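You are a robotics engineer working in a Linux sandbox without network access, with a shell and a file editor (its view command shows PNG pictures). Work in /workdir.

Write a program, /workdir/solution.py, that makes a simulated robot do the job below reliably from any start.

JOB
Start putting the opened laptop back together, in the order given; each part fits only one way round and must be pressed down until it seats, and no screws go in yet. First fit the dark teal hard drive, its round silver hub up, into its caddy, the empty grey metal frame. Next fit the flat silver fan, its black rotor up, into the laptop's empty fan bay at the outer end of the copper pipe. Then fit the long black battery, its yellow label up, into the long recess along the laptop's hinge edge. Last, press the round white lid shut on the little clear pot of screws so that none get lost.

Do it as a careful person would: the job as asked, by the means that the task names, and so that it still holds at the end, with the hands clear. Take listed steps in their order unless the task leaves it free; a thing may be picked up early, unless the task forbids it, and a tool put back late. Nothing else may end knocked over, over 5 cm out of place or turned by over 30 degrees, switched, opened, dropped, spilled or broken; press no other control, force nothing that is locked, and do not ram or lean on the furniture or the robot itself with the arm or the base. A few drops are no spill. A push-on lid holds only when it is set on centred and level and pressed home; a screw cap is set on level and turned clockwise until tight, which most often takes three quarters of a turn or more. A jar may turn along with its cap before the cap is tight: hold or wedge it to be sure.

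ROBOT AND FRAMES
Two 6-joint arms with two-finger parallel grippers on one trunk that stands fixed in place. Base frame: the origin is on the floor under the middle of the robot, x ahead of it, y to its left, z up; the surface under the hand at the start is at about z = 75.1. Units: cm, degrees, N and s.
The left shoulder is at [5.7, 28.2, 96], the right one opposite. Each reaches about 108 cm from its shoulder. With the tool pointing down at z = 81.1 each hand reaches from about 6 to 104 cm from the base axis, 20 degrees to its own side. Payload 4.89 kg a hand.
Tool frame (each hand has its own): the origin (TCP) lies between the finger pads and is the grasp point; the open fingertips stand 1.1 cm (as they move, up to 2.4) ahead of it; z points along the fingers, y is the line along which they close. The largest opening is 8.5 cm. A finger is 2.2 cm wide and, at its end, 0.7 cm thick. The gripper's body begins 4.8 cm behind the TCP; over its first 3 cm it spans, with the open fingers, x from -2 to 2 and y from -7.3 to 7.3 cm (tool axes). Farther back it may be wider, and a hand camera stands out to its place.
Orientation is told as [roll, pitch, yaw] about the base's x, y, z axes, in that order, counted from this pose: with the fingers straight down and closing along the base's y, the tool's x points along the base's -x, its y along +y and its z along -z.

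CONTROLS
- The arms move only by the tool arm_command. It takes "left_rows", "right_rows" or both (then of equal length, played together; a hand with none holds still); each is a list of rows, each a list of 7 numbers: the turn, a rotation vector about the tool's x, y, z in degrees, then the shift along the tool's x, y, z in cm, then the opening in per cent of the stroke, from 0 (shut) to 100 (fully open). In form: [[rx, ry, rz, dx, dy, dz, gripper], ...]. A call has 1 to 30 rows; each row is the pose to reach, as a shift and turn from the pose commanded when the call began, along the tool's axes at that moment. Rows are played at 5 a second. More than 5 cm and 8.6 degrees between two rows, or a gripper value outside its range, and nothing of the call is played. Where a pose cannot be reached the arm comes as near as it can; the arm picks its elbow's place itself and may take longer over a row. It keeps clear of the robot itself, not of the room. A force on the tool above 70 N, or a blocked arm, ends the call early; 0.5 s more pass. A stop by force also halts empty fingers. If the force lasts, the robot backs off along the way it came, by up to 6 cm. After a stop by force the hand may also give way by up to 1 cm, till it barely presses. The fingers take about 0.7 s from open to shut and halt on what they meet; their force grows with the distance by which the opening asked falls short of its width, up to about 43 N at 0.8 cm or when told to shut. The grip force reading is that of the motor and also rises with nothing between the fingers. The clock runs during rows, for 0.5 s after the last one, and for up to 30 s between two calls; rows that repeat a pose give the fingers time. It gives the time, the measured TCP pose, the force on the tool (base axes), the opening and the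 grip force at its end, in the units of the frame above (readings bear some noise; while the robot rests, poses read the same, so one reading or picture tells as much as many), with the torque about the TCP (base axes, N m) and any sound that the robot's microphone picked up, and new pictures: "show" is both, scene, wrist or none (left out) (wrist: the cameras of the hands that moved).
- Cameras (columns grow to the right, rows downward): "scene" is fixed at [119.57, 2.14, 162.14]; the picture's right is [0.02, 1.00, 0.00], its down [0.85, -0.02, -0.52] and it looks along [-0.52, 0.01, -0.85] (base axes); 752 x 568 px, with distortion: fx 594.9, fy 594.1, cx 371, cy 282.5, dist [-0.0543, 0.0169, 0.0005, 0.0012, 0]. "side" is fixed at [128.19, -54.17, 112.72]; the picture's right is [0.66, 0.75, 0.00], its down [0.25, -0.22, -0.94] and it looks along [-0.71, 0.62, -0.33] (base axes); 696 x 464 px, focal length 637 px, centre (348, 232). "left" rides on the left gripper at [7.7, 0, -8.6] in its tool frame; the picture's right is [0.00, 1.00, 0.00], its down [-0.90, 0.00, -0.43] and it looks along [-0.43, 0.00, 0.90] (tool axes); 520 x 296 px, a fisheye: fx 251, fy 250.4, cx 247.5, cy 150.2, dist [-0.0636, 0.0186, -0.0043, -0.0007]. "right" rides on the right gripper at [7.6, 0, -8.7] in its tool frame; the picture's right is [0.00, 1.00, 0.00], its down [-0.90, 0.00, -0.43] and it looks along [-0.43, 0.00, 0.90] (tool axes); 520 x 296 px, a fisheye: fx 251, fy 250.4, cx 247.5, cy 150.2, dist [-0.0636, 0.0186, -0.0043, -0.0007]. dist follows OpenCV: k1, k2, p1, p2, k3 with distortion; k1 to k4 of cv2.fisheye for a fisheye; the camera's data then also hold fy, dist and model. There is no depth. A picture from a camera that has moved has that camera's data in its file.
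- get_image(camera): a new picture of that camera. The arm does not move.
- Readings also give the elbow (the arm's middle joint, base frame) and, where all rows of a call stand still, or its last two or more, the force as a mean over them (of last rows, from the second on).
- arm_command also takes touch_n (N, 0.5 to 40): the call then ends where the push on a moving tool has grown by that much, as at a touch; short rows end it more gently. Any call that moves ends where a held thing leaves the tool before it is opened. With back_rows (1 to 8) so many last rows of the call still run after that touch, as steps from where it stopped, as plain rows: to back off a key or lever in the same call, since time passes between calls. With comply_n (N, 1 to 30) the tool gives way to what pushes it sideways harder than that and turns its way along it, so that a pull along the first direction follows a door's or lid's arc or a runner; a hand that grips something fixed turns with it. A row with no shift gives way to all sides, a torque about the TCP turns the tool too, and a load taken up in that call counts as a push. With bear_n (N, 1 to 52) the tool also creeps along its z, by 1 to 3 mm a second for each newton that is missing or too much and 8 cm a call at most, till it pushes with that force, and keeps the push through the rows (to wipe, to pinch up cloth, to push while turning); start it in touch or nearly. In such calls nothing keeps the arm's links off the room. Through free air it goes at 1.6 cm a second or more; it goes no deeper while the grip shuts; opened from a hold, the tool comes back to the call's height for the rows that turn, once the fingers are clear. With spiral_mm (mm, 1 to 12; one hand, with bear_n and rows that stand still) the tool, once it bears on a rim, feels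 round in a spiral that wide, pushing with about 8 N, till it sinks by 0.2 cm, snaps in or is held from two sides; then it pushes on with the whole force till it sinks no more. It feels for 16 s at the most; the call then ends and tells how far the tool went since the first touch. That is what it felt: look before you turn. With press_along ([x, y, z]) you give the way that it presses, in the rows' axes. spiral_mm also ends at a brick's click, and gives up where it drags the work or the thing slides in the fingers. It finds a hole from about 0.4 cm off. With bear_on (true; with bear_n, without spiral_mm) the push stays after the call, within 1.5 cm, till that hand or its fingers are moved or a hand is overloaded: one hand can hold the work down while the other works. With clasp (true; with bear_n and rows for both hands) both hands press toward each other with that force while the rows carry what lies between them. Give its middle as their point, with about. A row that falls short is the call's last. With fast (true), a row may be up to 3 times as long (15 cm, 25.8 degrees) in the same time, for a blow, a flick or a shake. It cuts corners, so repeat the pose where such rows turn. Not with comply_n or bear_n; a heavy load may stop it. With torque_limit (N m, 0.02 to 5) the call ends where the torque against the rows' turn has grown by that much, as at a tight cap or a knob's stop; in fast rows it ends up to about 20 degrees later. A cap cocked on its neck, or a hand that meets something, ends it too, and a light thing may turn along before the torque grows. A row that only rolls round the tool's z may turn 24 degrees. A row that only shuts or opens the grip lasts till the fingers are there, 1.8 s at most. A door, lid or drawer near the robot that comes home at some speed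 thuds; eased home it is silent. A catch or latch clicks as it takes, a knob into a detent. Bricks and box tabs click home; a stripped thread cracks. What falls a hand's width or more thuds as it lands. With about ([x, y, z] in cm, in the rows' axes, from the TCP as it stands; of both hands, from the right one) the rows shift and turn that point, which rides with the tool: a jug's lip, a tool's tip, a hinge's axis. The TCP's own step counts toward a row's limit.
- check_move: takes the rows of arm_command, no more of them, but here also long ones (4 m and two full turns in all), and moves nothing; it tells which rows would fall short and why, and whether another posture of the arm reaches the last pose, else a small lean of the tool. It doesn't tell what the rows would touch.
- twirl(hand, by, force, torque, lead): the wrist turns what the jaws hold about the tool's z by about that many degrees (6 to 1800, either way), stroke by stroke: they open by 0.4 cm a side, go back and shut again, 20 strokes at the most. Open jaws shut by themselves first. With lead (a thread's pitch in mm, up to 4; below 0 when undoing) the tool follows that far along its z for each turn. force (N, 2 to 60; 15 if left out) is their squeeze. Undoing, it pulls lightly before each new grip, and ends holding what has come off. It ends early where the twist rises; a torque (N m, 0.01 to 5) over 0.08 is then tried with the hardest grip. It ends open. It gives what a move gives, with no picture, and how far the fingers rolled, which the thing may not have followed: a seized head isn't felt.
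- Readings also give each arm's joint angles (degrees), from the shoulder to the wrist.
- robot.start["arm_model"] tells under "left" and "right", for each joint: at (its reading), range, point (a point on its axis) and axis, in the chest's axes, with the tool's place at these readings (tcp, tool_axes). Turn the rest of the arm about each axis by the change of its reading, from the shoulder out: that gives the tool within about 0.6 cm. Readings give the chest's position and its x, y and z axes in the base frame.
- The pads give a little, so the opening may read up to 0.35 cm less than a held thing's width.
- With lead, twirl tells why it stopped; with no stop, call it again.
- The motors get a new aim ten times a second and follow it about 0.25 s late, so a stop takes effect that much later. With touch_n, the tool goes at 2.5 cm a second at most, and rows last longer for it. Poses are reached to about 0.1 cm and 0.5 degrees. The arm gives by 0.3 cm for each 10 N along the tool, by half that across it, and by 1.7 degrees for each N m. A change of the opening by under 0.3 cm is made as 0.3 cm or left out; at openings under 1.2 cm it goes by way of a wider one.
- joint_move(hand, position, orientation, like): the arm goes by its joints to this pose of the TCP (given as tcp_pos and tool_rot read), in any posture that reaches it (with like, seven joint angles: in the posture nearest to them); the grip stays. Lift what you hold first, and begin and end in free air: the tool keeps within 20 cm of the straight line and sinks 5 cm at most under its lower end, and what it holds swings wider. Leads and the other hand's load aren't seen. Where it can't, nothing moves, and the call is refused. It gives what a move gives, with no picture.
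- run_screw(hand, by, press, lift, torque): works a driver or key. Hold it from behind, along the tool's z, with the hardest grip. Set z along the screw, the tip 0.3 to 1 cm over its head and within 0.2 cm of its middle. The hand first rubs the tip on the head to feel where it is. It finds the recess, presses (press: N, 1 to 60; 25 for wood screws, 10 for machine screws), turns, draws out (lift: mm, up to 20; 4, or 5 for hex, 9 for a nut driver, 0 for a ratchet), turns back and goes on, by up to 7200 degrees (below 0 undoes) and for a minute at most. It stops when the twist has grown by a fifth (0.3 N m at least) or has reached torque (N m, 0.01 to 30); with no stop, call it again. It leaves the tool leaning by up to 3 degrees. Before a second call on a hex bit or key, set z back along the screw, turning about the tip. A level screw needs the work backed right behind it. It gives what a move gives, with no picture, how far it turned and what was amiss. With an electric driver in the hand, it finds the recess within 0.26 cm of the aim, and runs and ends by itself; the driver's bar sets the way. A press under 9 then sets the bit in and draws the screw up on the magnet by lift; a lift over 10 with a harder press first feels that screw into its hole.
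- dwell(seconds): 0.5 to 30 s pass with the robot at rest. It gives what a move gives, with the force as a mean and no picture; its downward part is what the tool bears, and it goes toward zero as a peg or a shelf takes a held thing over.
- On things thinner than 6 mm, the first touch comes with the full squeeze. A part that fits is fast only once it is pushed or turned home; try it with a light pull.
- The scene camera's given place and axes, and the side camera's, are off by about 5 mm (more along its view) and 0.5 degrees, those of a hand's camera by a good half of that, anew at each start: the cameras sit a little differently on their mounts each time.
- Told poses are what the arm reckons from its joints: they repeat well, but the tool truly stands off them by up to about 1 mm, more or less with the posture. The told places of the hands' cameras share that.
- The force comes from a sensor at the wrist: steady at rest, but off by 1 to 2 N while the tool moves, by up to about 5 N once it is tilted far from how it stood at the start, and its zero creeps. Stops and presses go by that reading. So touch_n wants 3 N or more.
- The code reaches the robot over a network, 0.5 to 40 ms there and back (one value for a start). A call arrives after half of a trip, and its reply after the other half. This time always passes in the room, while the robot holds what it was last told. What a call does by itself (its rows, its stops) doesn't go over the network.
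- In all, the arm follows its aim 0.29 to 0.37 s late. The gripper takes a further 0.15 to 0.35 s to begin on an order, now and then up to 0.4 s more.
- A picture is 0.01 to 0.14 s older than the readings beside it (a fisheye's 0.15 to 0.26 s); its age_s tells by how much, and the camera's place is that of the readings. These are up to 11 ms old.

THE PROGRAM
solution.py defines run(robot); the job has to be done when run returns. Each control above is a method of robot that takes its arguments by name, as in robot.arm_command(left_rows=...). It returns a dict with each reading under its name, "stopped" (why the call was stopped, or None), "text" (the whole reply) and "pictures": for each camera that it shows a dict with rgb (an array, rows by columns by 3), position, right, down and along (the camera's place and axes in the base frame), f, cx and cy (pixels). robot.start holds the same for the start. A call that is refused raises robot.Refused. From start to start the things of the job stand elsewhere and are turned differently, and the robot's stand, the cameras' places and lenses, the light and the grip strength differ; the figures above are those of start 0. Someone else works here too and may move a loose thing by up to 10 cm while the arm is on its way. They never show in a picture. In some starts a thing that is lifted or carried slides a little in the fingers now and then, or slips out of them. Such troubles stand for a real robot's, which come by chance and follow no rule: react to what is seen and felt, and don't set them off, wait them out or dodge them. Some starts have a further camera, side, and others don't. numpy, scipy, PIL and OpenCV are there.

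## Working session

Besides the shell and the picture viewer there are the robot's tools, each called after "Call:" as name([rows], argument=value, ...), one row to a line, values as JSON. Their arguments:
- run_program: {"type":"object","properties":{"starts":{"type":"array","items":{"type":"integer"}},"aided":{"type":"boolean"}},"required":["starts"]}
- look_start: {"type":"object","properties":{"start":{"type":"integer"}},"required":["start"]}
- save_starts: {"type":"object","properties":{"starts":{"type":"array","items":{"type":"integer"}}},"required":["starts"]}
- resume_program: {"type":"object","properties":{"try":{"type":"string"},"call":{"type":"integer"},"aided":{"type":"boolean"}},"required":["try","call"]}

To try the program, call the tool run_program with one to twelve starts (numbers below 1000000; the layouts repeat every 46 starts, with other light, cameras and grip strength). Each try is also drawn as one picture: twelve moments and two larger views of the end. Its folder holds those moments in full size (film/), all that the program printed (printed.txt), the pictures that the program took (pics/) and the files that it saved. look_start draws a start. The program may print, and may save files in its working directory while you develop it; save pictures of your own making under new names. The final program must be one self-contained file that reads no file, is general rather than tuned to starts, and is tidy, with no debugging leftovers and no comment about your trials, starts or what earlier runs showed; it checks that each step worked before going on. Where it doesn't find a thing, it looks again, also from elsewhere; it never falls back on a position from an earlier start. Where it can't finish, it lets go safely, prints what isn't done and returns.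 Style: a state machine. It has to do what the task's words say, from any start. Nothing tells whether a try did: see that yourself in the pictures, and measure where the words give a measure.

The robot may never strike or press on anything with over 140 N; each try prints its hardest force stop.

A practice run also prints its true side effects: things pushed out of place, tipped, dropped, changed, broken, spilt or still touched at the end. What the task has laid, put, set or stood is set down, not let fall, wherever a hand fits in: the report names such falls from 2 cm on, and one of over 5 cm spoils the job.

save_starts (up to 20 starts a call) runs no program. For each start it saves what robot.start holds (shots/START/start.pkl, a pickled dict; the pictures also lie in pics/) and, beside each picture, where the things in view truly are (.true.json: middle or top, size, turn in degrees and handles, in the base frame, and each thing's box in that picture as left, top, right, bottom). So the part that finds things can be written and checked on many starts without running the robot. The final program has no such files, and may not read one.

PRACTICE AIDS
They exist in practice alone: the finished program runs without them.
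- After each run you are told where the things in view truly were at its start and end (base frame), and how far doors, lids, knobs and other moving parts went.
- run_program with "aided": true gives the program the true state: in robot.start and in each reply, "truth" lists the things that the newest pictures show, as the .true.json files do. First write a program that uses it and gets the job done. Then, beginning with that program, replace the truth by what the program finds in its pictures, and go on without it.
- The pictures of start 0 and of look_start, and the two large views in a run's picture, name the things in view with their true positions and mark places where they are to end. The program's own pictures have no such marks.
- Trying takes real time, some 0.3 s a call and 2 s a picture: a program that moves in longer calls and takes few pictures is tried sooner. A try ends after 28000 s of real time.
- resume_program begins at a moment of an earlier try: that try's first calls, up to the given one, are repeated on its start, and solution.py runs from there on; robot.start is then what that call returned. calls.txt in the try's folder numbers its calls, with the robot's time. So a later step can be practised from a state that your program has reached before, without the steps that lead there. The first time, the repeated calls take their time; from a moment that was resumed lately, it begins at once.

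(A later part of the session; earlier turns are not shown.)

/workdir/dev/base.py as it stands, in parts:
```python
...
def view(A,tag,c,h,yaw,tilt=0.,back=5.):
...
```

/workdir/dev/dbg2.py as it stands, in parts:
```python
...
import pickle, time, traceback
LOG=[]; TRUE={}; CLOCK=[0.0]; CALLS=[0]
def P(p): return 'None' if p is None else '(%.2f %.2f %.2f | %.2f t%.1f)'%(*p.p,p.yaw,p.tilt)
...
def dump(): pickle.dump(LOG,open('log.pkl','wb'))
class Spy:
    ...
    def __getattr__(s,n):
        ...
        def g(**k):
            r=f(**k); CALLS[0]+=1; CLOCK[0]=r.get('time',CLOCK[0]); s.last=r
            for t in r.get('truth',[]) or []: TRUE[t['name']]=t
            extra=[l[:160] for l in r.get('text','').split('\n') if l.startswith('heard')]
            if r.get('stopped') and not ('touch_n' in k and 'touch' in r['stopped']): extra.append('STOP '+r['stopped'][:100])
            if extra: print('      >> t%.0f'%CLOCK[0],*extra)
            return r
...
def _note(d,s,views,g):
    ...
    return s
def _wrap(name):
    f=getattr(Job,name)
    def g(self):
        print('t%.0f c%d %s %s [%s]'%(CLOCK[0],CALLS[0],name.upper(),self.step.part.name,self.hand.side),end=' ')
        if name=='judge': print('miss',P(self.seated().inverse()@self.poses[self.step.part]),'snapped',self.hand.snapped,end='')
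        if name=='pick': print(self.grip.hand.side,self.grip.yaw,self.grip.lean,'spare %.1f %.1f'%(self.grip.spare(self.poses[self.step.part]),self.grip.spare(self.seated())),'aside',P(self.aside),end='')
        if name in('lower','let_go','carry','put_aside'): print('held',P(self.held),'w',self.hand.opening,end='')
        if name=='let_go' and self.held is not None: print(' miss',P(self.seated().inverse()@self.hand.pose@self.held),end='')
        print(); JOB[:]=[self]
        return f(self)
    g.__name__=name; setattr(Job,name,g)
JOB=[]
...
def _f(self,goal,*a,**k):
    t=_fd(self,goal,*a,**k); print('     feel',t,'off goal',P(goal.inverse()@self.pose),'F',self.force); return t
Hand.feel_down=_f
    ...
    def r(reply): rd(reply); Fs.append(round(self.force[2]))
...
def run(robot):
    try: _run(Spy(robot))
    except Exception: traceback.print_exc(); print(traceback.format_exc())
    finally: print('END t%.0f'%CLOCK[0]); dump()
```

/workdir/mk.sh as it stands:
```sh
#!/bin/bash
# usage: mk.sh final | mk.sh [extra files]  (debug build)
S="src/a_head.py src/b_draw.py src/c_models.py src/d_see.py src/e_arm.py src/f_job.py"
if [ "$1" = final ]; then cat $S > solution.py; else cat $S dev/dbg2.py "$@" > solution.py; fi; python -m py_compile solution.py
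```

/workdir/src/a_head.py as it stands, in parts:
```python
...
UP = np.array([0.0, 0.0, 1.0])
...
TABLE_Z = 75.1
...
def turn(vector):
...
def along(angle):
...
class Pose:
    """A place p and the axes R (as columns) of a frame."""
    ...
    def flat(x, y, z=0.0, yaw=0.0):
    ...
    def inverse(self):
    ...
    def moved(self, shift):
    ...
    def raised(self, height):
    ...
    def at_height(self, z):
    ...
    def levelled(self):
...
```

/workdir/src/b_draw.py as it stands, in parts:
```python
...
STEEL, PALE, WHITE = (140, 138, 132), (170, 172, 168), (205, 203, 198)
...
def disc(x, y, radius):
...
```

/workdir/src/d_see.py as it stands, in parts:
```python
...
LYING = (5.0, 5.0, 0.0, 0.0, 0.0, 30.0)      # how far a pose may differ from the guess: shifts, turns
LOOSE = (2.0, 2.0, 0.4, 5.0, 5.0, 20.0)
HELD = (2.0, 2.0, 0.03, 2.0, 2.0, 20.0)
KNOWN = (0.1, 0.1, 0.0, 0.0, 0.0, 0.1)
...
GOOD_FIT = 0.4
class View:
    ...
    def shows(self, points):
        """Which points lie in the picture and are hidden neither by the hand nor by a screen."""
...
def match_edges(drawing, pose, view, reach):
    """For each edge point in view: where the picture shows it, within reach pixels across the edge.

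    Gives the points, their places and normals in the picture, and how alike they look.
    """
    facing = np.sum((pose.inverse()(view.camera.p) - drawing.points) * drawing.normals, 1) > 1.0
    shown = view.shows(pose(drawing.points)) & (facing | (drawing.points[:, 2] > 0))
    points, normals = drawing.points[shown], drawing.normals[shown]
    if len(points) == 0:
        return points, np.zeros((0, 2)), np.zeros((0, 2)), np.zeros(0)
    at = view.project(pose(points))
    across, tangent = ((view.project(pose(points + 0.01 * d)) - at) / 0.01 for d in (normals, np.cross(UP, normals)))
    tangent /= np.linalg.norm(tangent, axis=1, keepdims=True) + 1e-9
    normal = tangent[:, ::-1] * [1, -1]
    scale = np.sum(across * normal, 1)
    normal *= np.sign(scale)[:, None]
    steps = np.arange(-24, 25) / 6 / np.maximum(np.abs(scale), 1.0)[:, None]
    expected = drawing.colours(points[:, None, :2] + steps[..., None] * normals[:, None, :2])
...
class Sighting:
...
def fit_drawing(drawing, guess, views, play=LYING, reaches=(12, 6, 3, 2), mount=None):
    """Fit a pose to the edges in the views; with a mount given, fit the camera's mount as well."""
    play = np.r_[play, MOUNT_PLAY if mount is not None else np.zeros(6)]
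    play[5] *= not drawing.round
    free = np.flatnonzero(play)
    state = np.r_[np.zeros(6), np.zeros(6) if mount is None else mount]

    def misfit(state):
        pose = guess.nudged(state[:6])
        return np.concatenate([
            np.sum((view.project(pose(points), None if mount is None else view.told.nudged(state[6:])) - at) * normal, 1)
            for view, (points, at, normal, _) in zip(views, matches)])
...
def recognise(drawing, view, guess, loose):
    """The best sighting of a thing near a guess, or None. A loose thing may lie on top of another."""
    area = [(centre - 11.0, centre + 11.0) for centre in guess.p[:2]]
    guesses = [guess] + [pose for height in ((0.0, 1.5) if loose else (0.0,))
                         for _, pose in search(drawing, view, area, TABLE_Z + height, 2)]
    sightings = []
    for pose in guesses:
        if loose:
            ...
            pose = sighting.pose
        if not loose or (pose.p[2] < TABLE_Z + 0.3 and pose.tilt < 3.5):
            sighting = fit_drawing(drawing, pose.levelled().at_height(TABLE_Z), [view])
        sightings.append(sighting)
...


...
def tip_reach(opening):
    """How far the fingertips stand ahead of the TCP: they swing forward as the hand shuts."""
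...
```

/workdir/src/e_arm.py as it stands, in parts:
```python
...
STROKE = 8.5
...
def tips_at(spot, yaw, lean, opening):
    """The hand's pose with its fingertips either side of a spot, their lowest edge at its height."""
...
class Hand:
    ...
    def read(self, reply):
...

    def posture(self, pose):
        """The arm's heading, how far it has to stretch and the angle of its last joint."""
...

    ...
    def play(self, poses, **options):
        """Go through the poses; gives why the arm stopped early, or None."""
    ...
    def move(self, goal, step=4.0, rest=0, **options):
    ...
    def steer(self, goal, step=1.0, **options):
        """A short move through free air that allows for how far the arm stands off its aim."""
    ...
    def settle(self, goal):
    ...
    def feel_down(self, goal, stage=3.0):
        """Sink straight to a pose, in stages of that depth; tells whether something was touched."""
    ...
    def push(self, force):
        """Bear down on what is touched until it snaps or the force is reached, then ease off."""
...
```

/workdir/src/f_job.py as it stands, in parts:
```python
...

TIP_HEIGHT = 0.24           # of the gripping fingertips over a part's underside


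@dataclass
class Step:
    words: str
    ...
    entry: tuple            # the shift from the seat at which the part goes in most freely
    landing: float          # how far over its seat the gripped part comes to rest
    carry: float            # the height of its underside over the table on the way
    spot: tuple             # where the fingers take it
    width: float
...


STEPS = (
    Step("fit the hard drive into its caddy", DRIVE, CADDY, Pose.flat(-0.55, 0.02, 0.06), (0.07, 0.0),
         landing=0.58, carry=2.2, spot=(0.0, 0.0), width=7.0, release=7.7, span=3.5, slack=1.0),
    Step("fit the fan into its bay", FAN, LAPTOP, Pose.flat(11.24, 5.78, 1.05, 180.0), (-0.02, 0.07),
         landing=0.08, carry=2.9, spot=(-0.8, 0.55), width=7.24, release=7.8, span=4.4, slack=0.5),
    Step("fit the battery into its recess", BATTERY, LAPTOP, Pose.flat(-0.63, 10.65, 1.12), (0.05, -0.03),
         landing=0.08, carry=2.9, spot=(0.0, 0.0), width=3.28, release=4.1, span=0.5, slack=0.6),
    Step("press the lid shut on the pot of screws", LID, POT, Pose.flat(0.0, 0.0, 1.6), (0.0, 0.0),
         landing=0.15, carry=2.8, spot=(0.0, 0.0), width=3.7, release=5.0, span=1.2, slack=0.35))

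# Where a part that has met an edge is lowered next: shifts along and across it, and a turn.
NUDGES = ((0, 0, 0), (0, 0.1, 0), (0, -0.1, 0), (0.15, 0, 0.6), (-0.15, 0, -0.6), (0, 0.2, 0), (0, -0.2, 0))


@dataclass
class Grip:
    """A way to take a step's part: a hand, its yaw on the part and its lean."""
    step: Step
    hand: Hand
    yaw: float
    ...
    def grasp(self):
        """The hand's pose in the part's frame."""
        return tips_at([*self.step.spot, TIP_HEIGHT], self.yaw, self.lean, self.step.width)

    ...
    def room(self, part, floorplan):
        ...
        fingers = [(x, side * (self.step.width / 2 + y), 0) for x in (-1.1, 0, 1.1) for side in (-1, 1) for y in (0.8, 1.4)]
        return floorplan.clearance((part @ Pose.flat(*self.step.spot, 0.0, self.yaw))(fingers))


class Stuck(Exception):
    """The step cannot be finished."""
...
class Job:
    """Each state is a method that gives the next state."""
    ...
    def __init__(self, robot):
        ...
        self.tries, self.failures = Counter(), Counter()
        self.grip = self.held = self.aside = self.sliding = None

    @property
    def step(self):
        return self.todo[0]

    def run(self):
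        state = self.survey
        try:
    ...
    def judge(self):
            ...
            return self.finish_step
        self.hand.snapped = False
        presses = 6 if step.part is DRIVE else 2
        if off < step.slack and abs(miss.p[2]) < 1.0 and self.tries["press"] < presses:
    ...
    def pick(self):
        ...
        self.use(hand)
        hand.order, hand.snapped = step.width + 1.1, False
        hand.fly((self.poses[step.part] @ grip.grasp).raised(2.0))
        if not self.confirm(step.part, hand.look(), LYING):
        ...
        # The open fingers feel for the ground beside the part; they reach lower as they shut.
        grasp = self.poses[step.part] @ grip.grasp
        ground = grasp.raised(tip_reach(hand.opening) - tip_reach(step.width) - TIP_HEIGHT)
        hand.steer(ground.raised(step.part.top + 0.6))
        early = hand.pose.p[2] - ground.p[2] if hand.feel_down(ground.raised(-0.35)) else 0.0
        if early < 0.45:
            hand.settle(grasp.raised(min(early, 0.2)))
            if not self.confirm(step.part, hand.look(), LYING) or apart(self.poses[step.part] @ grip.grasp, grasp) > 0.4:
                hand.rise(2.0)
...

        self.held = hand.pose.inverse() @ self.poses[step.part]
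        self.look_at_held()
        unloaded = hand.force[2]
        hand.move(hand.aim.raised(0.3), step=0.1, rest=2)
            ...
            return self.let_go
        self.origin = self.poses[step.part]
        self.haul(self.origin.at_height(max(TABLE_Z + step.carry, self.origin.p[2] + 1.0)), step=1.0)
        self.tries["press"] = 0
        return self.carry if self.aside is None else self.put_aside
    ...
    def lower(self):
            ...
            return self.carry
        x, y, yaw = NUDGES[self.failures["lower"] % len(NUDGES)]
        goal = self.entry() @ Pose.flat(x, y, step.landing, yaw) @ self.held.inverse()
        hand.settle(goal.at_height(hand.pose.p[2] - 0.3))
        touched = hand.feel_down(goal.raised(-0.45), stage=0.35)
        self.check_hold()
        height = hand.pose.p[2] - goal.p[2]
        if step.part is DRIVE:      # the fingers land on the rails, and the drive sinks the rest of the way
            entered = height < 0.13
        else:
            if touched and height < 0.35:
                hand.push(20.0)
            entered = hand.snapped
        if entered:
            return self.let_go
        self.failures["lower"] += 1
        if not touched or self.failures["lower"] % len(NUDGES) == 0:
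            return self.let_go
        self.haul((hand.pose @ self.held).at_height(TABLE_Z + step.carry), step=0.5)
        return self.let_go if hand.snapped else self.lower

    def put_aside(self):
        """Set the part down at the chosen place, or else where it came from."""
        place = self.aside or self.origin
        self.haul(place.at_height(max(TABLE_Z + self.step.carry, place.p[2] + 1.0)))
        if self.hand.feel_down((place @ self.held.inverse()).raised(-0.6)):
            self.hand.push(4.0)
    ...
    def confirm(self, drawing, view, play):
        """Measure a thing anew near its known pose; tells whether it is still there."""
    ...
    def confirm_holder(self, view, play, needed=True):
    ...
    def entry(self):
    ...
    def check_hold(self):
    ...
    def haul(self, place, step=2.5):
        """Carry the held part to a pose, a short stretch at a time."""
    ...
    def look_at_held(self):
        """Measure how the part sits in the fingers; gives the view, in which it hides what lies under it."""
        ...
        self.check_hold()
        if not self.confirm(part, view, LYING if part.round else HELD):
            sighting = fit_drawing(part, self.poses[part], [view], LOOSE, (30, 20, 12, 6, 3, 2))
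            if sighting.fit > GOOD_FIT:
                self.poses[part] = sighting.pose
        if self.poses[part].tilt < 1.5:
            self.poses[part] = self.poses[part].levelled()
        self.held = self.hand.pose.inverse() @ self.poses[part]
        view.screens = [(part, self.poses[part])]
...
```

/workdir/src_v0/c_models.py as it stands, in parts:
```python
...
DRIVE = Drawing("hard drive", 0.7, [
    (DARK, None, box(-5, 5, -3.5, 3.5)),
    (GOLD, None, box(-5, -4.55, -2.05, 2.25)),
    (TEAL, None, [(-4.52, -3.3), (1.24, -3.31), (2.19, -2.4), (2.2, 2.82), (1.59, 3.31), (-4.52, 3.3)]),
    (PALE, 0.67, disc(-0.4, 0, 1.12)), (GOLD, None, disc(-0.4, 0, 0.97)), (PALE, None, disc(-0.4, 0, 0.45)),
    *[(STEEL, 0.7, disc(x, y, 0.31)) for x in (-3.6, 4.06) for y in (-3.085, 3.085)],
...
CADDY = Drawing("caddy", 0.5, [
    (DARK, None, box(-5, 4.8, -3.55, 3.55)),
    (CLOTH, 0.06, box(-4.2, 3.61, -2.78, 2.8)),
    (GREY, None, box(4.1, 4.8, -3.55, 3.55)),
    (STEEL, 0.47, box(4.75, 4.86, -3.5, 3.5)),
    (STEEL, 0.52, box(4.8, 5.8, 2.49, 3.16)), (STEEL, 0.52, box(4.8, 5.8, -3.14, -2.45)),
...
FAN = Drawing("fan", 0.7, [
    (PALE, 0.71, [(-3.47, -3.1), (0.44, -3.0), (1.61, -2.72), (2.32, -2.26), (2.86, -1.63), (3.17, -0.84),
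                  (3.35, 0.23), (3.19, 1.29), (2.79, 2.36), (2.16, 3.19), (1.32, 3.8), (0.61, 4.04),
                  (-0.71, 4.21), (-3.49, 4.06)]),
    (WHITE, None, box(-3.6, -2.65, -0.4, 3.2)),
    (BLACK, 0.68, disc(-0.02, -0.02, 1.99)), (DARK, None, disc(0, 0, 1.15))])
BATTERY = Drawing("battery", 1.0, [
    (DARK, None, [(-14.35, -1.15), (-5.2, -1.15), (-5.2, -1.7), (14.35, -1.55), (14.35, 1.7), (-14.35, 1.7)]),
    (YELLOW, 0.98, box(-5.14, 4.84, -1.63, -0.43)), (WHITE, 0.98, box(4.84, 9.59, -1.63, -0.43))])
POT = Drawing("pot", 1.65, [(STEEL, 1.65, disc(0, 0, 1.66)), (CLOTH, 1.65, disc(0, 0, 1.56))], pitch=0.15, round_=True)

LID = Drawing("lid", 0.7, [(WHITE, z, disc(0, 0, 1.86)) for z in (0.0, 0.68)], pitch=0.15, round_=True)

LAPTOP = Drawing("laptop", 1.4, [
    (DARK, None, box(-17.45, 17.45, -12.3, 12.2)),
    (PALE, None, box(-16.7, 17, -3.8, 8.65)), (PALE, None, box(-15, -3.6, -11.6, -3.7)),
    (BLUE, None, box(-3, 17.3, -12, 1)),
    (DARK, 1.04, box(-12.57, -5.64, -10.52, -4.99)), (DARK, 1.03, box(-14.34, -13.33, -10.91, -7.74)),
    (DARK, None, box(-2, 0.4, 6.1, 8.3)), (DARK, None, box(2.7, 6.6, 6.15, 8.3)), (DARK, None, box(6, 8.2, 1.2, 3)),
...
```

View /workdir/tmp/a.png

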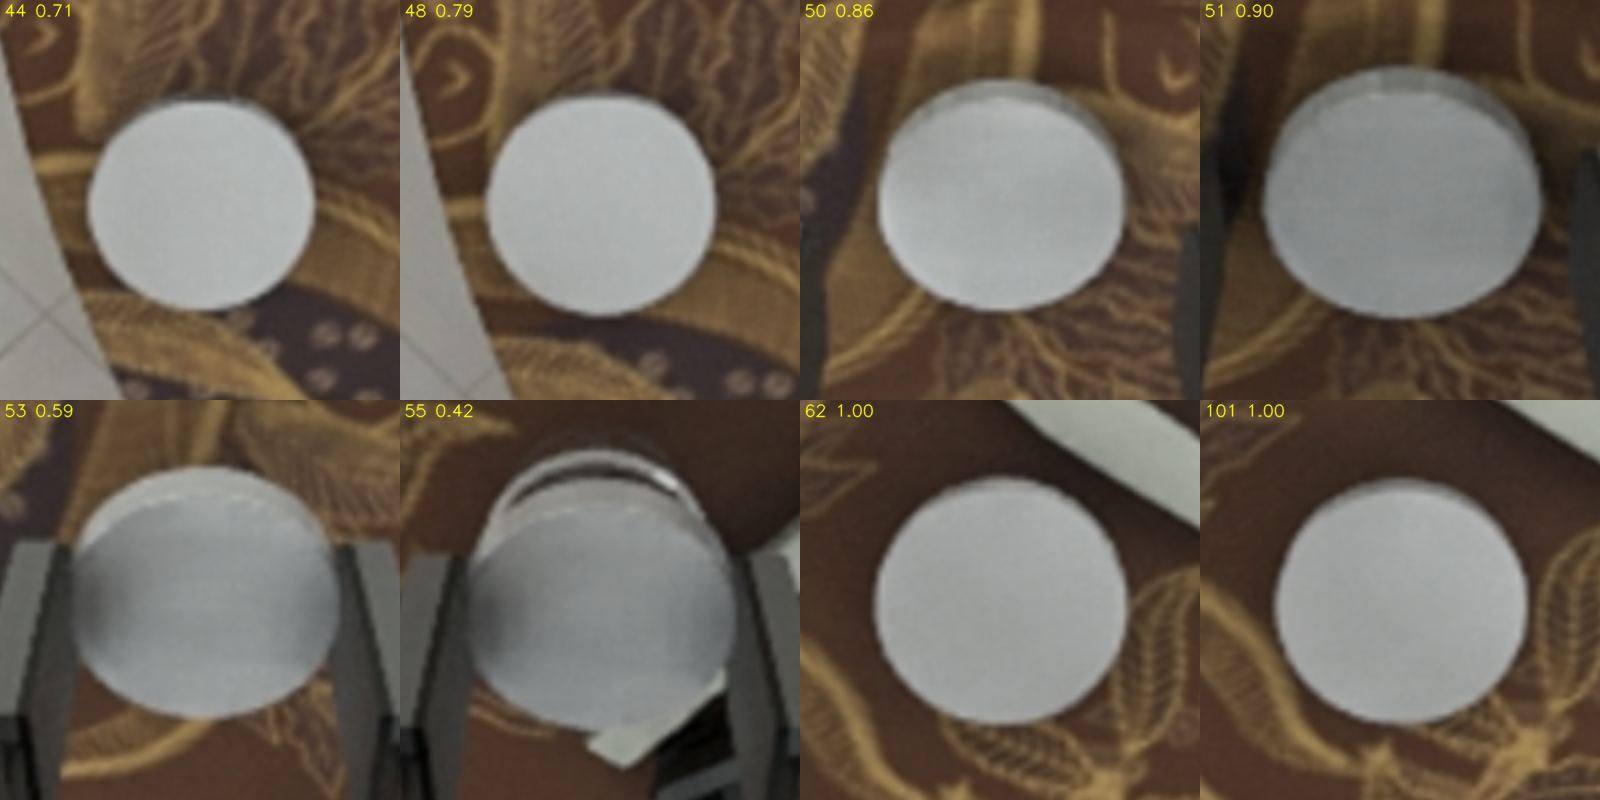

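```bash
cd /workdir && python - <<'E'
def sub(p,*pairs):
    s=open(p).read()
    for a,b in pairs:
        assert s.count(a)==1,(p,a,s.count(a)); s=s.replace(a,b)
    open(p,'w').write(s)
sub('src/c_models.py',('[(WHITE, z, disc(0, 0, 1.86)) for z in (0.0, 0.68)], pitch=0.15','[(WHITE, 0.68, disc(0, 0, 1.86))], pitch=0.15'))
sub('src/d_see.py',
('''    facing = np.sum((pose.inverse()(view.camera.p) - drawing.points) * drawing.normals, 1) > 1.0
    shown = view.shows(pose(drawing.points)) & (facing | (drawing.points[:, 2] > 0))
''','''    shown = view.shows(pose(drawing.points))
    if drawing is LID:      # on the camera's side its wall may look just like its top
        shown &= np.sum((pose.inverse()(view.camera.p) - drawing.points) * drawing.normals, 1) < 0.5
'''),
("    play[5] *= not drawing.round","    play[3:6] *= not drawing.round"),
("HELD = (2.0, 2.0, 0.03, 2.0, 2.0, 20.0)","HELD = (2.0, 2.0, 0.02, 0.0, 0.0, 20.0)\nSLID = (2.0, 2.0, 0.3, 0.0, 8.0, 20.0)"),
("TABLE_Z + 0.3 and pose.tilt < 3.5","TABLE_Z + 0.4 and pose.tilt < 3.0"))
sub('src/e_arm.py',
('''    def posture(self, pose):''','''    @property
    def tip_z(self):
        """The height of the fingertips' lowest edge."""
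        return self.pose([0, 0, -tip_reach(self.opening)])[2] - 1.1 * abs(self.pose.R[2, 0])

    def posture(self, pose):'''))
sub('src/f_job.py',
('''TIP_HEIGHT = 0.24           # of the gripping fingertips over a part's underside


''',''),
('''    landing: float          # how far over its seat the gripped part comes to rest
''','''    landing: float          # how far over its seat the part may come to rest when it has entered
'''),
("    spot: tuple             # where the fingers take it","    spot: tuple             # where the fingertips take it"),
("(0.07, 0.0),\n         landing=0.58, carry=2.2, spot=(0.0, 0.0),","(0.0, 0.0),\n         landing=0.68, carry=2.2, spot=(0.0, 0.0, 0.2),"),
("landing=0.08, carry=2.9, spot=(-0.8, 0.55),","landing=0.33, carry=2.9, spot=(-0.8, 0.55, 0.12),"),
("landing=0.08, carry=2.9, spot=(0.0, 0.0),","landing=0.33, carry=2.9, spot=(0.0, 0.0, 0.15),"),
("Pose.flat(0.0, 0.0, 1.6), (0.0, 0.0),\n         landing=0.15, carry=2.8, spot=(0.0, 0.0),","Pose.flat(0.0, 0.0, 1.4), (0.0, 0.0),\n         landing=0.45, carry=2.8, spot=(0.0, 0.0, 0.1),"),
("tips_at([*self.step.spot, TIP_HEIGHT],","tips_at(self.step.spot,"),
("Pose.flat(*self.step.spot, 0.0, self.yaw)","Pose.flat(*self.step.spot, self.yaw)"),
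("self.grip = self.held = self.aside = self.sliding = None","self.grip = self.held = self.home = self.aside = self.sliding = None"),
('''        hand.order, hand.snapped = step.width + 1.1, False
''','''        hand.order, hand.snapped = min(step.width + 1.1, STROKE - 0.35), False
'''),
('''        grasp = self.poses[step.part] @ grip.grasp
        ground = grasp.raised(tip_reach(hand.opening) - tip_reach(step.width) - TIP_HEIGHT)
        hand.steer(ground.raised(step.part.top + 0.6))
        early = hand.pose.p[2] - ground.p[2] if hand.feel_down(ground.raised(-0.35)) else 0.0
        if early < 0.45:
            hand.settle(grasp.raised(min(early, 0.2)))
''','''        part = self.poses[step.part]
        grasp = part @ grip.grasp
        hand.steer(grasp.raised(0.8))
        touched = hand.feel_down(grasp.raised(tip_reach(hand.opening) - tip_reach(step.width) - 0.5))
        ground = hand.tip_z - part([*step.spot[:2], 0])[2] if touched else 0.0
        if ground < 0.45:
            hand.settle(grasp.raised(min(ground, max(0.15, ground - step.spot[2]))))
'''),
('''        self.held = hand.pose.inverse() @ self.poses[step.part]
        self.look_at_held()
''','''        if part.p[2] == TABLE_Z:
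            self.home = part
        self.held = hand.pose.inverse() @ self.poses[step.part].raised(np.clip(ground, -0.15, 0.15))
        self.look_at_held()
'''),
('''        self.origin = self.poses[step.part]
        self.haul(self.origin.at_height(max(TABLE_Z + step.carry, self.origin.p[2] + 1.0)), step=1.0)
''','''        self.haul(self.poses[step.part].at_height(max(TABLE_Z + step.carry, part.p[2] + 1.0)), step=1.0)
'''),
('''        goal = self.entry() @ Pose.flat(x, y, step.landing, yaw) @ self.held.inverse()
        hand.settle(goal.at_height(hand.pose.p[2] - 0.3))
        touched = hand.feel_down(goal.raised(-0.45), stage=0.35)
        self.check_hold()
        height = hand.pose.p[2] - goal.p[2]
        if step.part is DRIVE:      # the fingers land on the rails, and the drive sinks the rest of the way
            entered = height < 0.13
        else:
            if touched and height < 0.35:
                hand.push(20.0)
            entered = hand.snapped
        if entered:
            return self.let_go
        self.failures["lower"] += 1
        if not touched or self.failures["lower"] % len(NUDGES) == 0:
            return self.let_go
        self.haul((hand.pose @ self.held).at_height(TABLE_Z + step.carry), step=0.5)
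        return self.let_go if hand.snapped else self.lower
''','''        goal = self.entry() @ Pose.flat(0, 0, 0, self.grip.yaw) @ Pose.flat(x, y, 0, yaw - self.grip.yaw) @ self.held.inverse()
        hand.settle(goal.at_height(hand.pose.p[2] - 0.3))
        touched = hand.feel_down(goal.raised(-0.35), stage=0.35)
        self.check_hold()
        entered = touched and hand.pose.p[2] - goal.p[2] < step.landing
        if entered and step.part is not DRIVE:      # the fingers land on the caddy's rails before the drive is down
            hand.push(45.0)
        if hand.snapped or (entered and step.part is DRIVE):
            return self.let_go
        self.failures["lower"] += 1
        self.haul((hand.pose @ self.held).at_height(TABLE_Z + step.carry), step=0.5)
        return self.lower if touched and self.failures["lower"] % len(NUDGES) else self.put_aside
'''),
("        place = self.aside or self.origin\n        self.haul(place.at_height(max(TABLE_Z + self.step.carry, place.p[2] + 1.0)))\n",
 "        place = self.aside or self.home\n        if place is None:\n            raise Stuck(f\"there is no place to set the {self.step.part.name} down\")\n        self.haul(place.raised(self.step.carry))\n"),
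("        self.hand.snapped = False\n        return self.find if","        self.home, self.hand.snapped = None, False\n        return self.find if"),
('''        if not self.confirm(part, view, LYING if part.round else HELD):
            sighting = fit_drawing(part, self.poses[part], [view], LOOSE, (30, 20, 12, 6, 3, 2))
            if sighting.fit > GOOD_FIT:
                self.poses[part] = sighting.pose
        if self.poses[part].tilt < 1.5:
            self.poses[part] = self.poses[part].levelled()
''','''        sighting = fit_drawing(part, self.poses[part], [view], HELD)
        slid = max((fit_drawing(part, self.hand.pose @ Pose.flat(x, 0) @ self.held, [view], SLID, (16, 10, 6, 3, 2))
                    for x in (0.0, -1.0, 1.0)), key=lambda other: other.fit)
        if slid.fit > sighting.fit + 0.08:
            sighting = slid
        if sighting.fit > GOOD_FIT:
            self.poses[part] = sighting.pose
'''))
sub('dev/dbg2.py',("not ('touch_n' in k and 'touch' in r['stopped'])","'by as much as' not in r['stopped']"),
("'F',self.force); return t","'tip %.2f'%(self.tip_z-TABLE_Z),'F',self.force,'w',self.opening); return t"),
("def _wrap(name):",'''_lah=Job.look_at_held
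def _l(self):
    QUIET[:]=[1]; v=_lah(self); all_=QUIET[1:]; QUIET[:]=[0]; d=self.step.part
    print('     v%d HELD %s'%(v.number,P(self.held)),all_); _note(d,Sighting(self.poses[d],max(all_),1),[v],self.poses[d]); return v
Job.look_at_held=_l
def _wrap(name):'''))
E
cat > dev/x3.py <<'E'

def run(robot):
  try:
    J=Job(Spy(robot)); H=J.hand; H.order=6.0; H.mount=np.array([-0.05,0.02,-0.45,-0.18,0.03,-0.14])
    J.poses={CADDY:Pose.flat(84.88,-.07,75.1,73.15)}; J.held=Pose.flat(-.06,-.01,-1.98,.12); J.grip=Grip(J.step,H,0,0)
    H.move(H.aim,rest=2); J.check_hold()
    for x,y,a in ((0,0,0),(0,.1,0),(0,-.1,0),(0,.2,0),(0,-.2,0),(0,.3,0),(.15,0,0),(.3,0,0),(-.15,0,0),(-.3,0,0),(0,0,1),(0,0,-1),(0,0,2),(0,0,-2)):
        print('--- try',x,y,a)
        J.haul(J.entry().at_height(TABLE_Z+2.2).moved(along(73)*4),step=1); J.confirm_holder(J.look_at_held(),LYING)
        J.haul(J.entry().at_height(TABLE_Z+2.2),step=1); J.confirm_holder(J.look_at_held(),KNOWN)
        goal=J.entry()@Pose.flat(x,y,0,a)@J.held.inverse()
        H.settle(goal.at_height(H.pose.p[2]-.3)); H.feel_down(goal.raised(-.35),stage=.35)
        print('   M',J.robot.last['left_moment']); H.push(8); print('   after',P(goal.inverse()@H.pose),H.tip_z-TABLE_Z)
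        J.haul((H.pose@J.held).at_height(TABLE_Z+2.2),step=.5)
  finally: dump()
E
./mk.sh dev/x3.py
```

```text
(no output)
```

Call:
resume_program(try="015_start32", call=67)

```text
start 32: the program ran to its end; ended at 398 s after 230 calls; force stops 0; side effects: hard drive is still touched; picture: runs/016_start32/film.png
truly, at the start (base frame, cm): drive caddy middle [84.8, -0.1, 75.4], turned 73.0 degrees; opened laptop middle [44.6, 13.3, 76.5], turned -89.0 degrees; screw pot middle [55.3, -9.0, 76.1], turned -90.0 degrees; 4 GB memory module middle [50.9, 21.2, 76.6], turned -89.0 degrees; copper heat sink middle [42.3, 24.5, 76.6], turned -89.0 degrees; screw pot lid middle [52.0, -18.0, 75.4], turned -90.0 degrees; wireless card middle [41.8, 18.1, 76.7], turned -89.0 degrees; solid state drive middle [70.5, -33.0, 75.4], turned -98.0 degrees; toothbrush middle [49.9, -8.3, 75.8], turned 23.0 degrees; laptop screen lid middle [44.7, 13.3, 75.3], turned to -0.0 degrees (shut 0.0, open 130.0); laptop battery middle [63.6, 11.4, 75.5], turned -90.0 degrees; hard drive middle [74.0, 18.0, 75.4], turned 0.0 degrees; 8 GB memory module middle [77.0, -40.0, 75.2], turned -78.0 degrees; steel parts dish middle [85.0, 33.0, 76.6], turned -90.0 degrees; fan rotor middle [86.0, 16.0, 75.4], turned to 0.0 degrees (shut 0.0, open 360.0); laptop charging plug middle [91.5, -28.9, 75.5], turned 0.0 degrees
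truly, at the end (base frame, cm): drive caddy middle [84.8, -0.3, 75.4], turned 72.0 degrees; opened laptop middle [44.6, 13.3, 76.5], turned -89.0 degrees; screw pot middle [55.3, -9.0, 76.1], turned -90.0 degrees; hard drive middle [84.5, -0.8, 77.7], turned 70.0 degrees; paste spreader middle [99.0, 3.2, 75.4], turned -86.0 degrees; fan rotor middle [86.0, 16.0, 75.4], turned to 0.0 degrees (shut 0.0, open 360.0); laptop fan middle [86.6, 15.8, 75.4], turned -90.0 degrees; thermal paste tin middle [99.5, -11.0, 75.7], turned -90.0 degrees; laptop battery middle [63.6, 11.4, 75.5], turned -90.0 degrees; laptop charging plug middle [91.5, -28.9, 75.5], turned 0.0 degrees; cleaning cloth middle [98.5, 29.2, 75.1], its own corners [[90.5, 33.1, 75.1], [90.7, 33.1, 75.2], [106.5, 32.7, 75.2], [106.4, 32.8, 75.1]], 54% lying open; toothbrush middle [49.9, -8.3, 75.8], turned 23.0 degrees; steel parts dish middle [85.0, 33.0, 76.6], turned -90.0 degrees; solid state drive middle [70.5, -33.0, 75.4], turned -98.0 degrees; screw pot lid middle [52.0, -18.0, 75.4], turned -90.0 degrees; small cross-head screwdriver middle [100.0, -31.7, 75.8], turned -90.0 degrees
truly, parts that move: laptop screen lid turns from 0 (shut) to 130 (open) degrees: -0 at the start, -0 to -0 on the way, -0 at the end; fan rotor turns from 0 (shut) to 360 (open) degrees: 0 at the start, 0 to 0 on the way, 0 at the end
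t0.0) fit 0.56 shown 0.37 moved 0.04 
     v19 HELD (-0.07 -0.02 -1.95 | 0.09 t3.2) [0.94, 0.94, 0.94, 0.94]
     v19 caddy (84.94 -0.12 75.10 | 72.67 t0.0) fit 0.56 shown 0.07 moved 0.00 
     feel True off goal (0.01 0.07 0.95 | -0.38 t0.2) tip 0.94 F [0.  0.7 0.3] w 6.97
   M [-0.12, 0.01, -0.01]
     push [2, 6, 9, 2] sank 0.15 False
   after (0.07 0.04 0.45 | -0.38 t0.1) 0.7817280041658705
--- try 0 0 1
     v20 HELD (-0.10 0.00 -1.95 | 0.03 t5.9) [0.53, 0.93, 0.93, 0.93]
     v20 caddy (84.83 -0.10 75.10 | 72.21 t0.0) fit 0.57 shown 0.37 moved 0.11 
     v21 HELD (-0.09 0.00 -1.94 | 0.08 t5.9) [0.94, 0.94, 0.94, 0.94]
     v21 caddy (84.88 -0.17 75.10 | 72.22 t0.0) fit 0.60 shown 0.08 moved 0.08 
     feel True off goal (0.09 -0.03 0.98 | 0.16 t0.5) tip 0.92 F [0.2 0.4 1.2] w 6.97
   M [-0.08, -0.05, -0.02]
     push [4, 8, 11, 2] sank -0.03 False
   after (0.04 -0.01 0.67 | 0.06 t0.1) 0.9494853122045299
--- try 0 0 -1
     v22 HELD (-0.07 -0.02 -1.94 | 0.14 t5.9) [0.95, 0.94, 0.95, 0.94]
     v22 caddy (84.80 -0.16 75.10 | 72.83 t0.0) fit 0.54 shown 0.37 moved 0.08 
     v23 HELD (-0.08 -0.03 -1.94 | 0.18 t5.9) [0.95, 0.95, 0.95, 0.95]
     v23 caddy (84.84 -0.20 75.10 | 72.83 t0.0) fit 0.63 shown 0.07 moved 0.06 
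     feel True off goal (0.09 -0.01 1.03 | -0.06 t0.2) tip 0.96 F [0.1 0.3 1.7] w 6.97
   M [0.04, 0.01, 0.04]
     push [4, 8, 9, 13, 2] sank 0.05 False
   after (0.03 -0.04 0.63 | -0.06 t0.0) 0.9078607615537635
--- try 0 0 2
     v24 HELD (-0.10 -0.02 -1.94 | 0.26 t5.9) [0.96, 0.97, 0.27, 0.97]
     v24 caddy (84.78 -0.20 75.10 | 72.36 t0.0) fit 0.54 shown 0.37 moved 0.07 
     v25 HELD (-0.06 -0.00 -1.94 | 0.28 t5.9) [0.94, 0.96, 0.95, 0.96]
     v25 caddy (84.83 -0.22 75.10 | 72.36 t0.0) fit 0.63 shown 0.07 moved 0.06 
     feel True off goal (0.04 0.02 1.00 | 0.02 t0.2) tip 0.92 F [0.9 0.5 0.4] w 6.97
   M [-0.09, 0.12, 0.01]
     push [3, 6, 8, 12, -1] sank 0.06 False
   after (0.06 0.06 0.59 | 0.02 t0.4) 0.8630284078472101
--- try 0 0 -2
     v26 HELD (0.02 0.00 -1.94 | 0.25 t5.9) [0.89, 0.93, 0.15, 0.93]
     v26 caddy (84.78 -0.18 75.10 | 72.30 t0.0) fit 0.55 shown 0.37 moved 0.06 
     v27 HELD (-0.00 -0.02 -1.93 | 0.24 t5.9) [0.9, 0.93, 0.93, 0.93]
     v27 caddy (84.83 -0.23 75.10 | 72.31 t0.0) fit 0.62 shown 0.08 moved 0.07 
     feel True off goal (0.10 -0.02 0.92 | 0.03 t0.1) tip 0.84 F [0.3 0.3 0.5] w 6.97
   M [-0.02, -0.02, 0.05]
     push [5, 9, 2] sank 0.00 False
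   after (0.03 0.00 0.58 | 0.03 t0.2) 0.8411102014738105
```

```bash
cd /workdir && ls runs && cut -c1-130 runs/016_start32/printed.txt | head -120
```

```text
004_start3
005_start3
006_start3
007_start8
008_start8
009_start8
010_start32
011_start32
012_start32
013_start32
014_start32
015_start32
016_start32
--- try 0 0 0
     v0 HELD (-0.04 -0.04 -1.98 | 0.15 t0.0) [0.94, 0.93, 0.93, 0.93]
     v0 caddy (84.90 -0.06 75.10 | 73.09 t0.0) fit 0.59 shown 0.37 moved 0.02 
     v1 HELD (-0.07 -0.02 -1.99 | 0.13 t0.0) [0.93, 0.92, 0.92, 0.92]
     v1 caddy (84.92 -0.11 75.10 | 73.09 t0.0) fit 0.64 shown 0.07 moved 0.05 
     feel True off goal (-0.00 0.06 0.72 | 0.03 t0.2) tip 0.80 F [-0.1  0.6  1. ] w 6.97
   M [-0.1, -0.02, 0.02]
     push [4, 8, 11, 1] sank 0.00 False
   after (-0.00 0.06 0.37 | 0.03 t0.2) 0.7985362387866388
--- try 0 0.1 0
     v2 HELD (-0.05 -0.02 -1.99 | 0.17 t0.0) [0.94, 0.93, 0.93, 0.93]
     v2 caddy (84.88 -0.05 75.10 | 73.13 t0.0) fit 0.56 shown 0.37 moved 0.08 
     v3 HELD (-0.09 -0.02 -2.00 | 0.04 t0.0) [0.94, 0.92, 0.91, 0.92]
     v3 caddy (84.89 -0.08 75.10 | 73.13 t0.0) fit 0.70 shown 0.06 moved 0.04 
     feel True off goal (-0.05 0.01 1.05 | 0.01 t0.3) tip 1.14 F [0.  1.3 1.2] w 6.97
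   M [0.06, 0.07, 0.0]
     push [5, 8, 11, 2] sank 0.02 False
   after (-0.05 0.05 0.68 | 0.01 t0.1) 1.1223661001641005
--- try 0 -0.1 0
     v4 HELD (-0.06 0.00 -2.00 | 0.14 t0.0) [0.94, 0.94, 0.94, 0.94]
     v4 caddy (84.85 -0.08 75.10 | 73.17 t0.0) fit 0.56 shown 0.37 moved 0.03 
     v5 HELD (-0.05 -0.01 -2.01 | 0.17 t0.0) [0.94, 0.94, 0.94, 0.94]
     v5 caddy (84.90 -0.09 75.10 | 73.17 t0.0) fit 0.87 shown 0.06 moved 0.05 
     feel True off goal (-0.03 0.02 1.04 | -0.41 t0.1) tip 1.14 F [-0.5  0.7  0.9] w 6.97
   M [-0.15, -0.03, -0.01]
     push [4, 5, 9, 0] sank 0.01 False
   after (-0.09 0.02 0.68 | -0.41 t0.1) 1.1323661001640914
--- try 0 0.2 0
     v6 HELD (-0.01 -0.02 -2.01 | 0.16 t0.0) [0.95, 0.95, 0.95, 0.95]
     v6 caddy (84.88 -0.08 75.10 | 73.11 t0.0) fit 0.57 shown 0.37 moved 0.03 
     v7 HELD (-0.05 -0.00 -2.01 | 0.13 t0.0) [0.96, 0.95, 0.94, 0.94]
     v7 caddy (84.91 -0.08 75.10 | 73.11 t0.0) fit 0.70 shown 0.06 moved 0.03 
     feel True off goal (0.01 0.05 1.04 | 0.11 t0.0) tip 1.14 F [0.1 1.  0. ] w 6.97
   M [-0.14, 0.02, 0.01]
     push [4, 7, 10, 1] sank 0.01 False
   after (-0.00 0.06 0.68 | 0.11 t0.0) 1.1323636363636354
--- try 0 -0.2 0
     v8 HELD (-0.04 -0.02 -2.01 | 0.12 t0.0) [0.96, 0.97, 0.96, 0.97]
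     v8 caddy (84.88 -0.08 75.10 | 73.11 t0.0) fit 0.56 shown 0.37 moved 0.03 
     v9 HELD (-0.02 -0.01 -2.01 | 0.14 t0.0) [0.97, 0.97, 0.97, 0.96]
     v9 caddy (84.92 -0.09 75.10 | 73.12 t0.0) fit 0.74 shown 0.06 moved 0.03 
     feel True off goal (-0.04 -0.06 1.05 | 0.12 t0.1) tip 1.15 F [-0.3  0.3  1. ] w 6.97
   M [-0.04, -0.07, 0.01]
     push [4, 7, 9, 12, 1] sank 0.06 False
   after (-0.02 -0.02 0.64 | 0.12 t0.1) 1.0923661001640994
--- try 0 0.3 0
     v10 HELD (-0.00 -0.01 -2.01 | 0.30 t0.0) [0.94, 0.96, 0.96, 0.96]
     v10 caddy (84.90 -0.08 75.10 | 73.00 t0.0) fit 0.57 shown 0.37 moved 0.02 
     v11 HELD (-0.03 0.01 -2.01 | 0.23 t0.0) [0.94, 0.96, 0.97, 0.96]
     v11 caddy (84.90 -0.11 75.10 | 73.00 t0.0) fit 0.76 shown 0.07 moved 0.03 
     feel True off goal (-0.03 0.08 1.01 | 0.33 t0.1) tip 1.11 F [0.1 0.4 0.7] w 6.97
   M [-0.05, 0.13, 0.0]
     push [4, 8, 10, 1] sank 0.01 False
   after (-0.02 0.10 0.65 | 0.33 t0.1) 1.1023661001640903
--- try 0.15 0 0
     v12 HELD (-0.02 -0.03 -2.00 | 0.22 t0.0) [0.94, 0.94, 0.94, 0.94]
     v12 caddy (84.91 -0.07 75.10 | 73.13 t0.0) fit 0.56 shown 0.37 moved 0.04 
     v13 HELD (0.01 -0.04 -2.00 | 0.22 t0.0) [0.94, 0.94, 0.94, 0.94]
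     v13 caddy (84.97 -0.09 75.10 | 73.14 t0.0) fit 0.71 shown 0.07 moved 0.07 
     feel True off goal (0.02 -0.02 0.72 | -0.31 t0.0) tip 0.81 F [0.1 0.3 0.8] w 6.97
   M [-0.11, -0.03, 0.02]
     push [4, 7, 10, 1] sank -0.01 False
   after (0.00 0.00 0.38 | -0.31 t0.0) 0.8223636363636473
--- try 0.3 0 0
     v14 HELD (-0.02 -0.03 -2.00 | 0.23 t0.0) [0.95, 0.94, 0.94, 0.94]
     v14 caddy (84.89 -0.08 75.10 | 72.77 t0.0) fit 0.56 shown 0.37 moved 0.08 
     v15 HELD (-0.03 -0.00 -2.01 | 0.23 t0.0) [0.94, 0.94, 0.94, 0.94]
     v15 caddy (84.89 -0.09 75.10 | 72.78 t0.0) fit 0.69 shown 0.07 moved 0.01 
     feel True off goal (-0.02 -0.06 0.73 | 0.06 t0.1) tip 0.83 F [-0.1  0.2  0. ] w 6.97
   M [-0.04, 0.0, 0.02]
     push [2, 6, 10, 1] sank 0.01 False
   after (-0.01 -0.07 0.37 | 0.06 t0.1) 0.8223661001641034
--- try -0.15 0 0
     v16 HELD (-0.01 -0.01 -2.01 | 0.22 t0.0) [0.94, 0.94, 0.94, 0.94]
     v16 caddy (84.91 -0.08 75.10 | 72.70 t0.0) fit 0.56 shown 0.37 moved 0.02 
     v17 HELD (-0.02 -0.03 -2.01 | 0.18 t0.0) [0.94, 0.94, 0.94, 0.94]
     v17 caddy (84.98 -0.10 75.10 | 72.70 t0.0) fit 0.67 shown 0.07 moved 0.07 
     feel True off goal (-0.00 -0.01 0.93 | 0.07 t0.4) tip 1.02 F [0.8 0.3 0.5] w 6.97
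   M [-0.07, 0.14, 0.0]
     push [1, 5, 8, 9, 0] sank 0.23 False
   after (0.03 -0.04 0.35 | 0.17 t0.1) 0.8023661001640932
--- try -0.3 0 0
     v18 HELD (-0.05 -0.04 -1.95 | 0.13 t3.2) [0.59, 0.94, 0.94, 0.94]
     v18 caddy (84.94 -0.12 75.10 | 72.67 t0.0) fit 0.56 shown 0.37 moved 0.04 
     v19 HELD (-0.07 -0.02 -1.95 | 0.09 t3.2) [0.94, 0.94, 0.94, 0.94]
     v19 caddy (84.94 -0.12 75.10 | 72.67 t0.0) fit 0.56 shown 0.07 moved 0.00 
     feel True off goal (0.01 0.07 0.95 | -0.38 t0.2) tip 0.94 F [0.  0.7 0.3] w 6.97
   M [-0.12, 0.01, -0.01]
     push [2, 6, 9, 2] sank 0.15 False
   after (0.07 0.04 0.45 | -0.38 t0.1) 0.7817280041658705
--- try 0 0 1
     v20 HELD (-0.10 0.00 -1.95 | 0.03 t5.9) [0.53, 0.93, 0.93, 0.93]
     v20 caddy (84.83 -0.10 75.10 | 72.21 t0.0) fit 0.57 shown 0.37 moved 0.11 
     v21 HELD (-0.09 0.00 -1.94 | 0.08 t5.9) [0.94, 0.94, 0.94, 0.94]
     v21 caddy (84.88 -0.17 75.10 | 72.22 t0.0) fit 0.60 shown 0.08 moved 0.08 
     feel True off goal (0.09 -0.03 0.98 | 0.16 t0.5) tip 0.92 F [0.2 0.4 1.2] w 6.97
   M [-0.08, -0.05, -0.02]
     push [4, 8, 11, 2] sank -0.03 False
   after (0.04 -0.01 0.67 | 0.06 t0.1) 0.9494853122045299
--- try 0 0 -1
     v22 HELD (-0.07 -0.02 -1.94 | 0.14 t5.9) [0.95, 0.94, 0.95, 0.94]
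     v22 caddy (84.80 -0.16 75.10 | 72.83 t0.0) fit 0.54 shown 0.37 moved 0.08 
     v23 HELD (-0.08 -0.03 -1.94 | 0.18 t5.9) [0.95, 0.95, 0.95, 0.95]
     v23 caddy (84.84 -0.20 75.10 | 72.83 t0.0) fit 0.63 shown 0.07 moved 0.06 
     feel True off goal (0.09 -0.01 1.03 | -0.06 t0.2) tip 0.96 F [0.1 0.3 1.7] w 6.97
   M [0.04, 0.01, 0.04]
     push [4, 8, 9, 13, 2] sank 0.05 False
   after (0.03 -0.04 0.63 | -0.06 t0.0) 0.9078607615537635
--- try 0 0 2
     v24 HELD (-0.10 -0.02 -1.94 | 0.26 t5.9) [0.96, 0.97, 0.27, 0.97]
     v24 caddy (84.78 -0.20 75.10 | 72.36 t0.0) fit 0.54 shown 0.37 moved 0.07 
     v25 HELD (-0.06 -0.00 -1.94 | 0.28 t5.9) [0.94, 0.96, 0.95, 0.96]
     v25 caddy (84.83 -0.22 75.10 | 72.36 t0.0) fit 0.63 shown 0.07 moved 0.06 
     feel True off goal (0.04 0.02 1.00 | 0.02 t0.2) tip 0.92 F [0.9 0.5 0.4] w 6.97
   M [-0.09, 0.12, 0.01]
     push [3, 6, 8, 12, -1] sank 0.06 False
   after (0.06 0.06 0.59 | 0.02 t0.4) 0.8630284078472101
--- try 0 0 -2
     v26 HELD (0.02 0.00 -1.94 | 0.25 t5.9) [0.89, 0.93, 0.15, 0.93]
     v26 caddy (84.78 -0.18 75.10 | 72.30 t0.0) fit 0.55 shown 0.37 moved 0.06 
```

```bash
cd /workdir && cat > dev/sub.py <<'E'
def sub(p,*pairs):
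    s=open(p).read()
    for a,b in pairs:
        assert s.count(a)==1,(p,a,s.count(a)); s=s.replace(a,b)
    open(p,'w').write(s)
E
python - <<'E'
exec(open('dev/sub.py').read())
s=open('src/f_job.py').read()
a=s.index('STEPS = ('); b=s.index('@dataclass\nclass Grip')
s=s[:a]+'''STEPS = (
    Step("fit the hard drive into its caddy", DRIVE, CADDY, Pose.flat(-0.55, 0.01, 0.06),
         entry=(0.12, 0.0), nudge=(0.1, 0.07), landing=0.9, carry=2.2,
         spot=(0.0, 0.0, 0.26), width=7.0, release=7.7, span=3.5, slack=1.0),
    Step("fit the fan into its bay", FAN, LAPTOP, Pose.flat(11.24, 5.78, 1.05, 180.0),
         entry=(-0.02, 0.07), nudge=(0.12, 0.1), landing=1.5, carry=2.9,
         spot=(-0.8, 0.55, 0.12), width=7.24, release=7.8, span=4.4, slack=0.5),
    Step("fit the battery into its recess", BATTERY, LAPTOP, Pose.flat(-0.63, 10.65, 1.12),
         entry=(0.05, -0.03), nudge=(0.15, 0.1), landing=1.6, carry=2.9,
         spot=(0.0, 0.0, 0.15), width=3.28, release=4.1, span=0.5, slack=0.6),
    Step("press the lid shut on the pot of screws", LID, POT, Pose.flat(0.0, 0.0, 1.4),
         entry=(0.0, 0.0), nudge=(0.15, 0.1), landing=1.95, carry=2.8,
         spot=(0.0, 0.0, 0.1), width=3.7, release=5.0, span=1.2, slack=0.35))

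# Where a part that has met an edge is lowered next: nudges along and across the fingers, and a turn.
NUDGES = ((0, 0, 0), (0, 1, 0), (0, -1, 0), (1, 0, 0.4), (-1, 0, -0.4), (0, 2, 0), (0, -2, 0), (2, 0, 0), (-2, 0, 0))


'''+s[b:]
open('src/f_job.py','w').write(s)
sub('src/f_job.py',
("    landing: float          # how far over its seat the part may come to rest when it has entered\n",
 "    nudge: tuple            # the size of a correction along and across the fingers\n    landing: float          # the height over the table that the fingertips pass when the part has entered\n"),
('''        x, y, yaw = NUDGES[self.failures["lower"] % len(NUDGES)]
        goal = self.entry() @ Pose.flat(0, 0, 0, self.grip.yaw) @ Pose.flat(x, y, 0, yaw - self.grip.yaw) @ self.held.inverse()
''','''        misses = self.failures["lower"]
        x, y, yaw = NUDGES[misses % len(NUDGES)]
        goal = self.entry() @ self.held.inverse()
        goal = Pose(goal.p + turn(UP * goal.yaw) @ [x * step.nudge[0], y * step.nudge[1], 0], turn(UP * yaw) @ goal.R)
'''),
("entered = touched and hand.pose.p[2] - goal.p[2] < step.landing","entered = touched and hand.tip_z - TABLE_Z < step.landing + 0.015 * misses"))
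sub('dev/dbg2.py',
("LOG=[]; TRUE={}","""import builtins
TRACE=open('trace.txt','w'); SUM=[]
def print(*a,**k):
    builtins.print(*a,**k,file=TRACE); TRACE.flush()
    if a and str(a[0]).startswith(('Stopped','Not done','Traceback')): builtins.print(*a)
LOG=[]; TRUE={}"""),
("        print(); JOB[:]=[self]","        print(); JOB[:]=[self]\n        if self.step.part.name not in SUM: SUM.append(self.step.part.name)\n        if name not in('judge','plan','survey'): SUM.append(dict(find='f',slide='SLIDE',pick='p',carry='c',lower='l',put_aside='ASIDE',let_go='g' if self.hand.opening>self.step.width-.45 else 'SLIP',press='P')[name])"),
("    finally: print('END t%.0f'%CLOCK[0]); dump()","    finally: print('END t%.0f'%CLOCK[0]); builtins.print(' '.join(SUM)); dump()"))
E
./mk.sh
```

```text
(no output)
```

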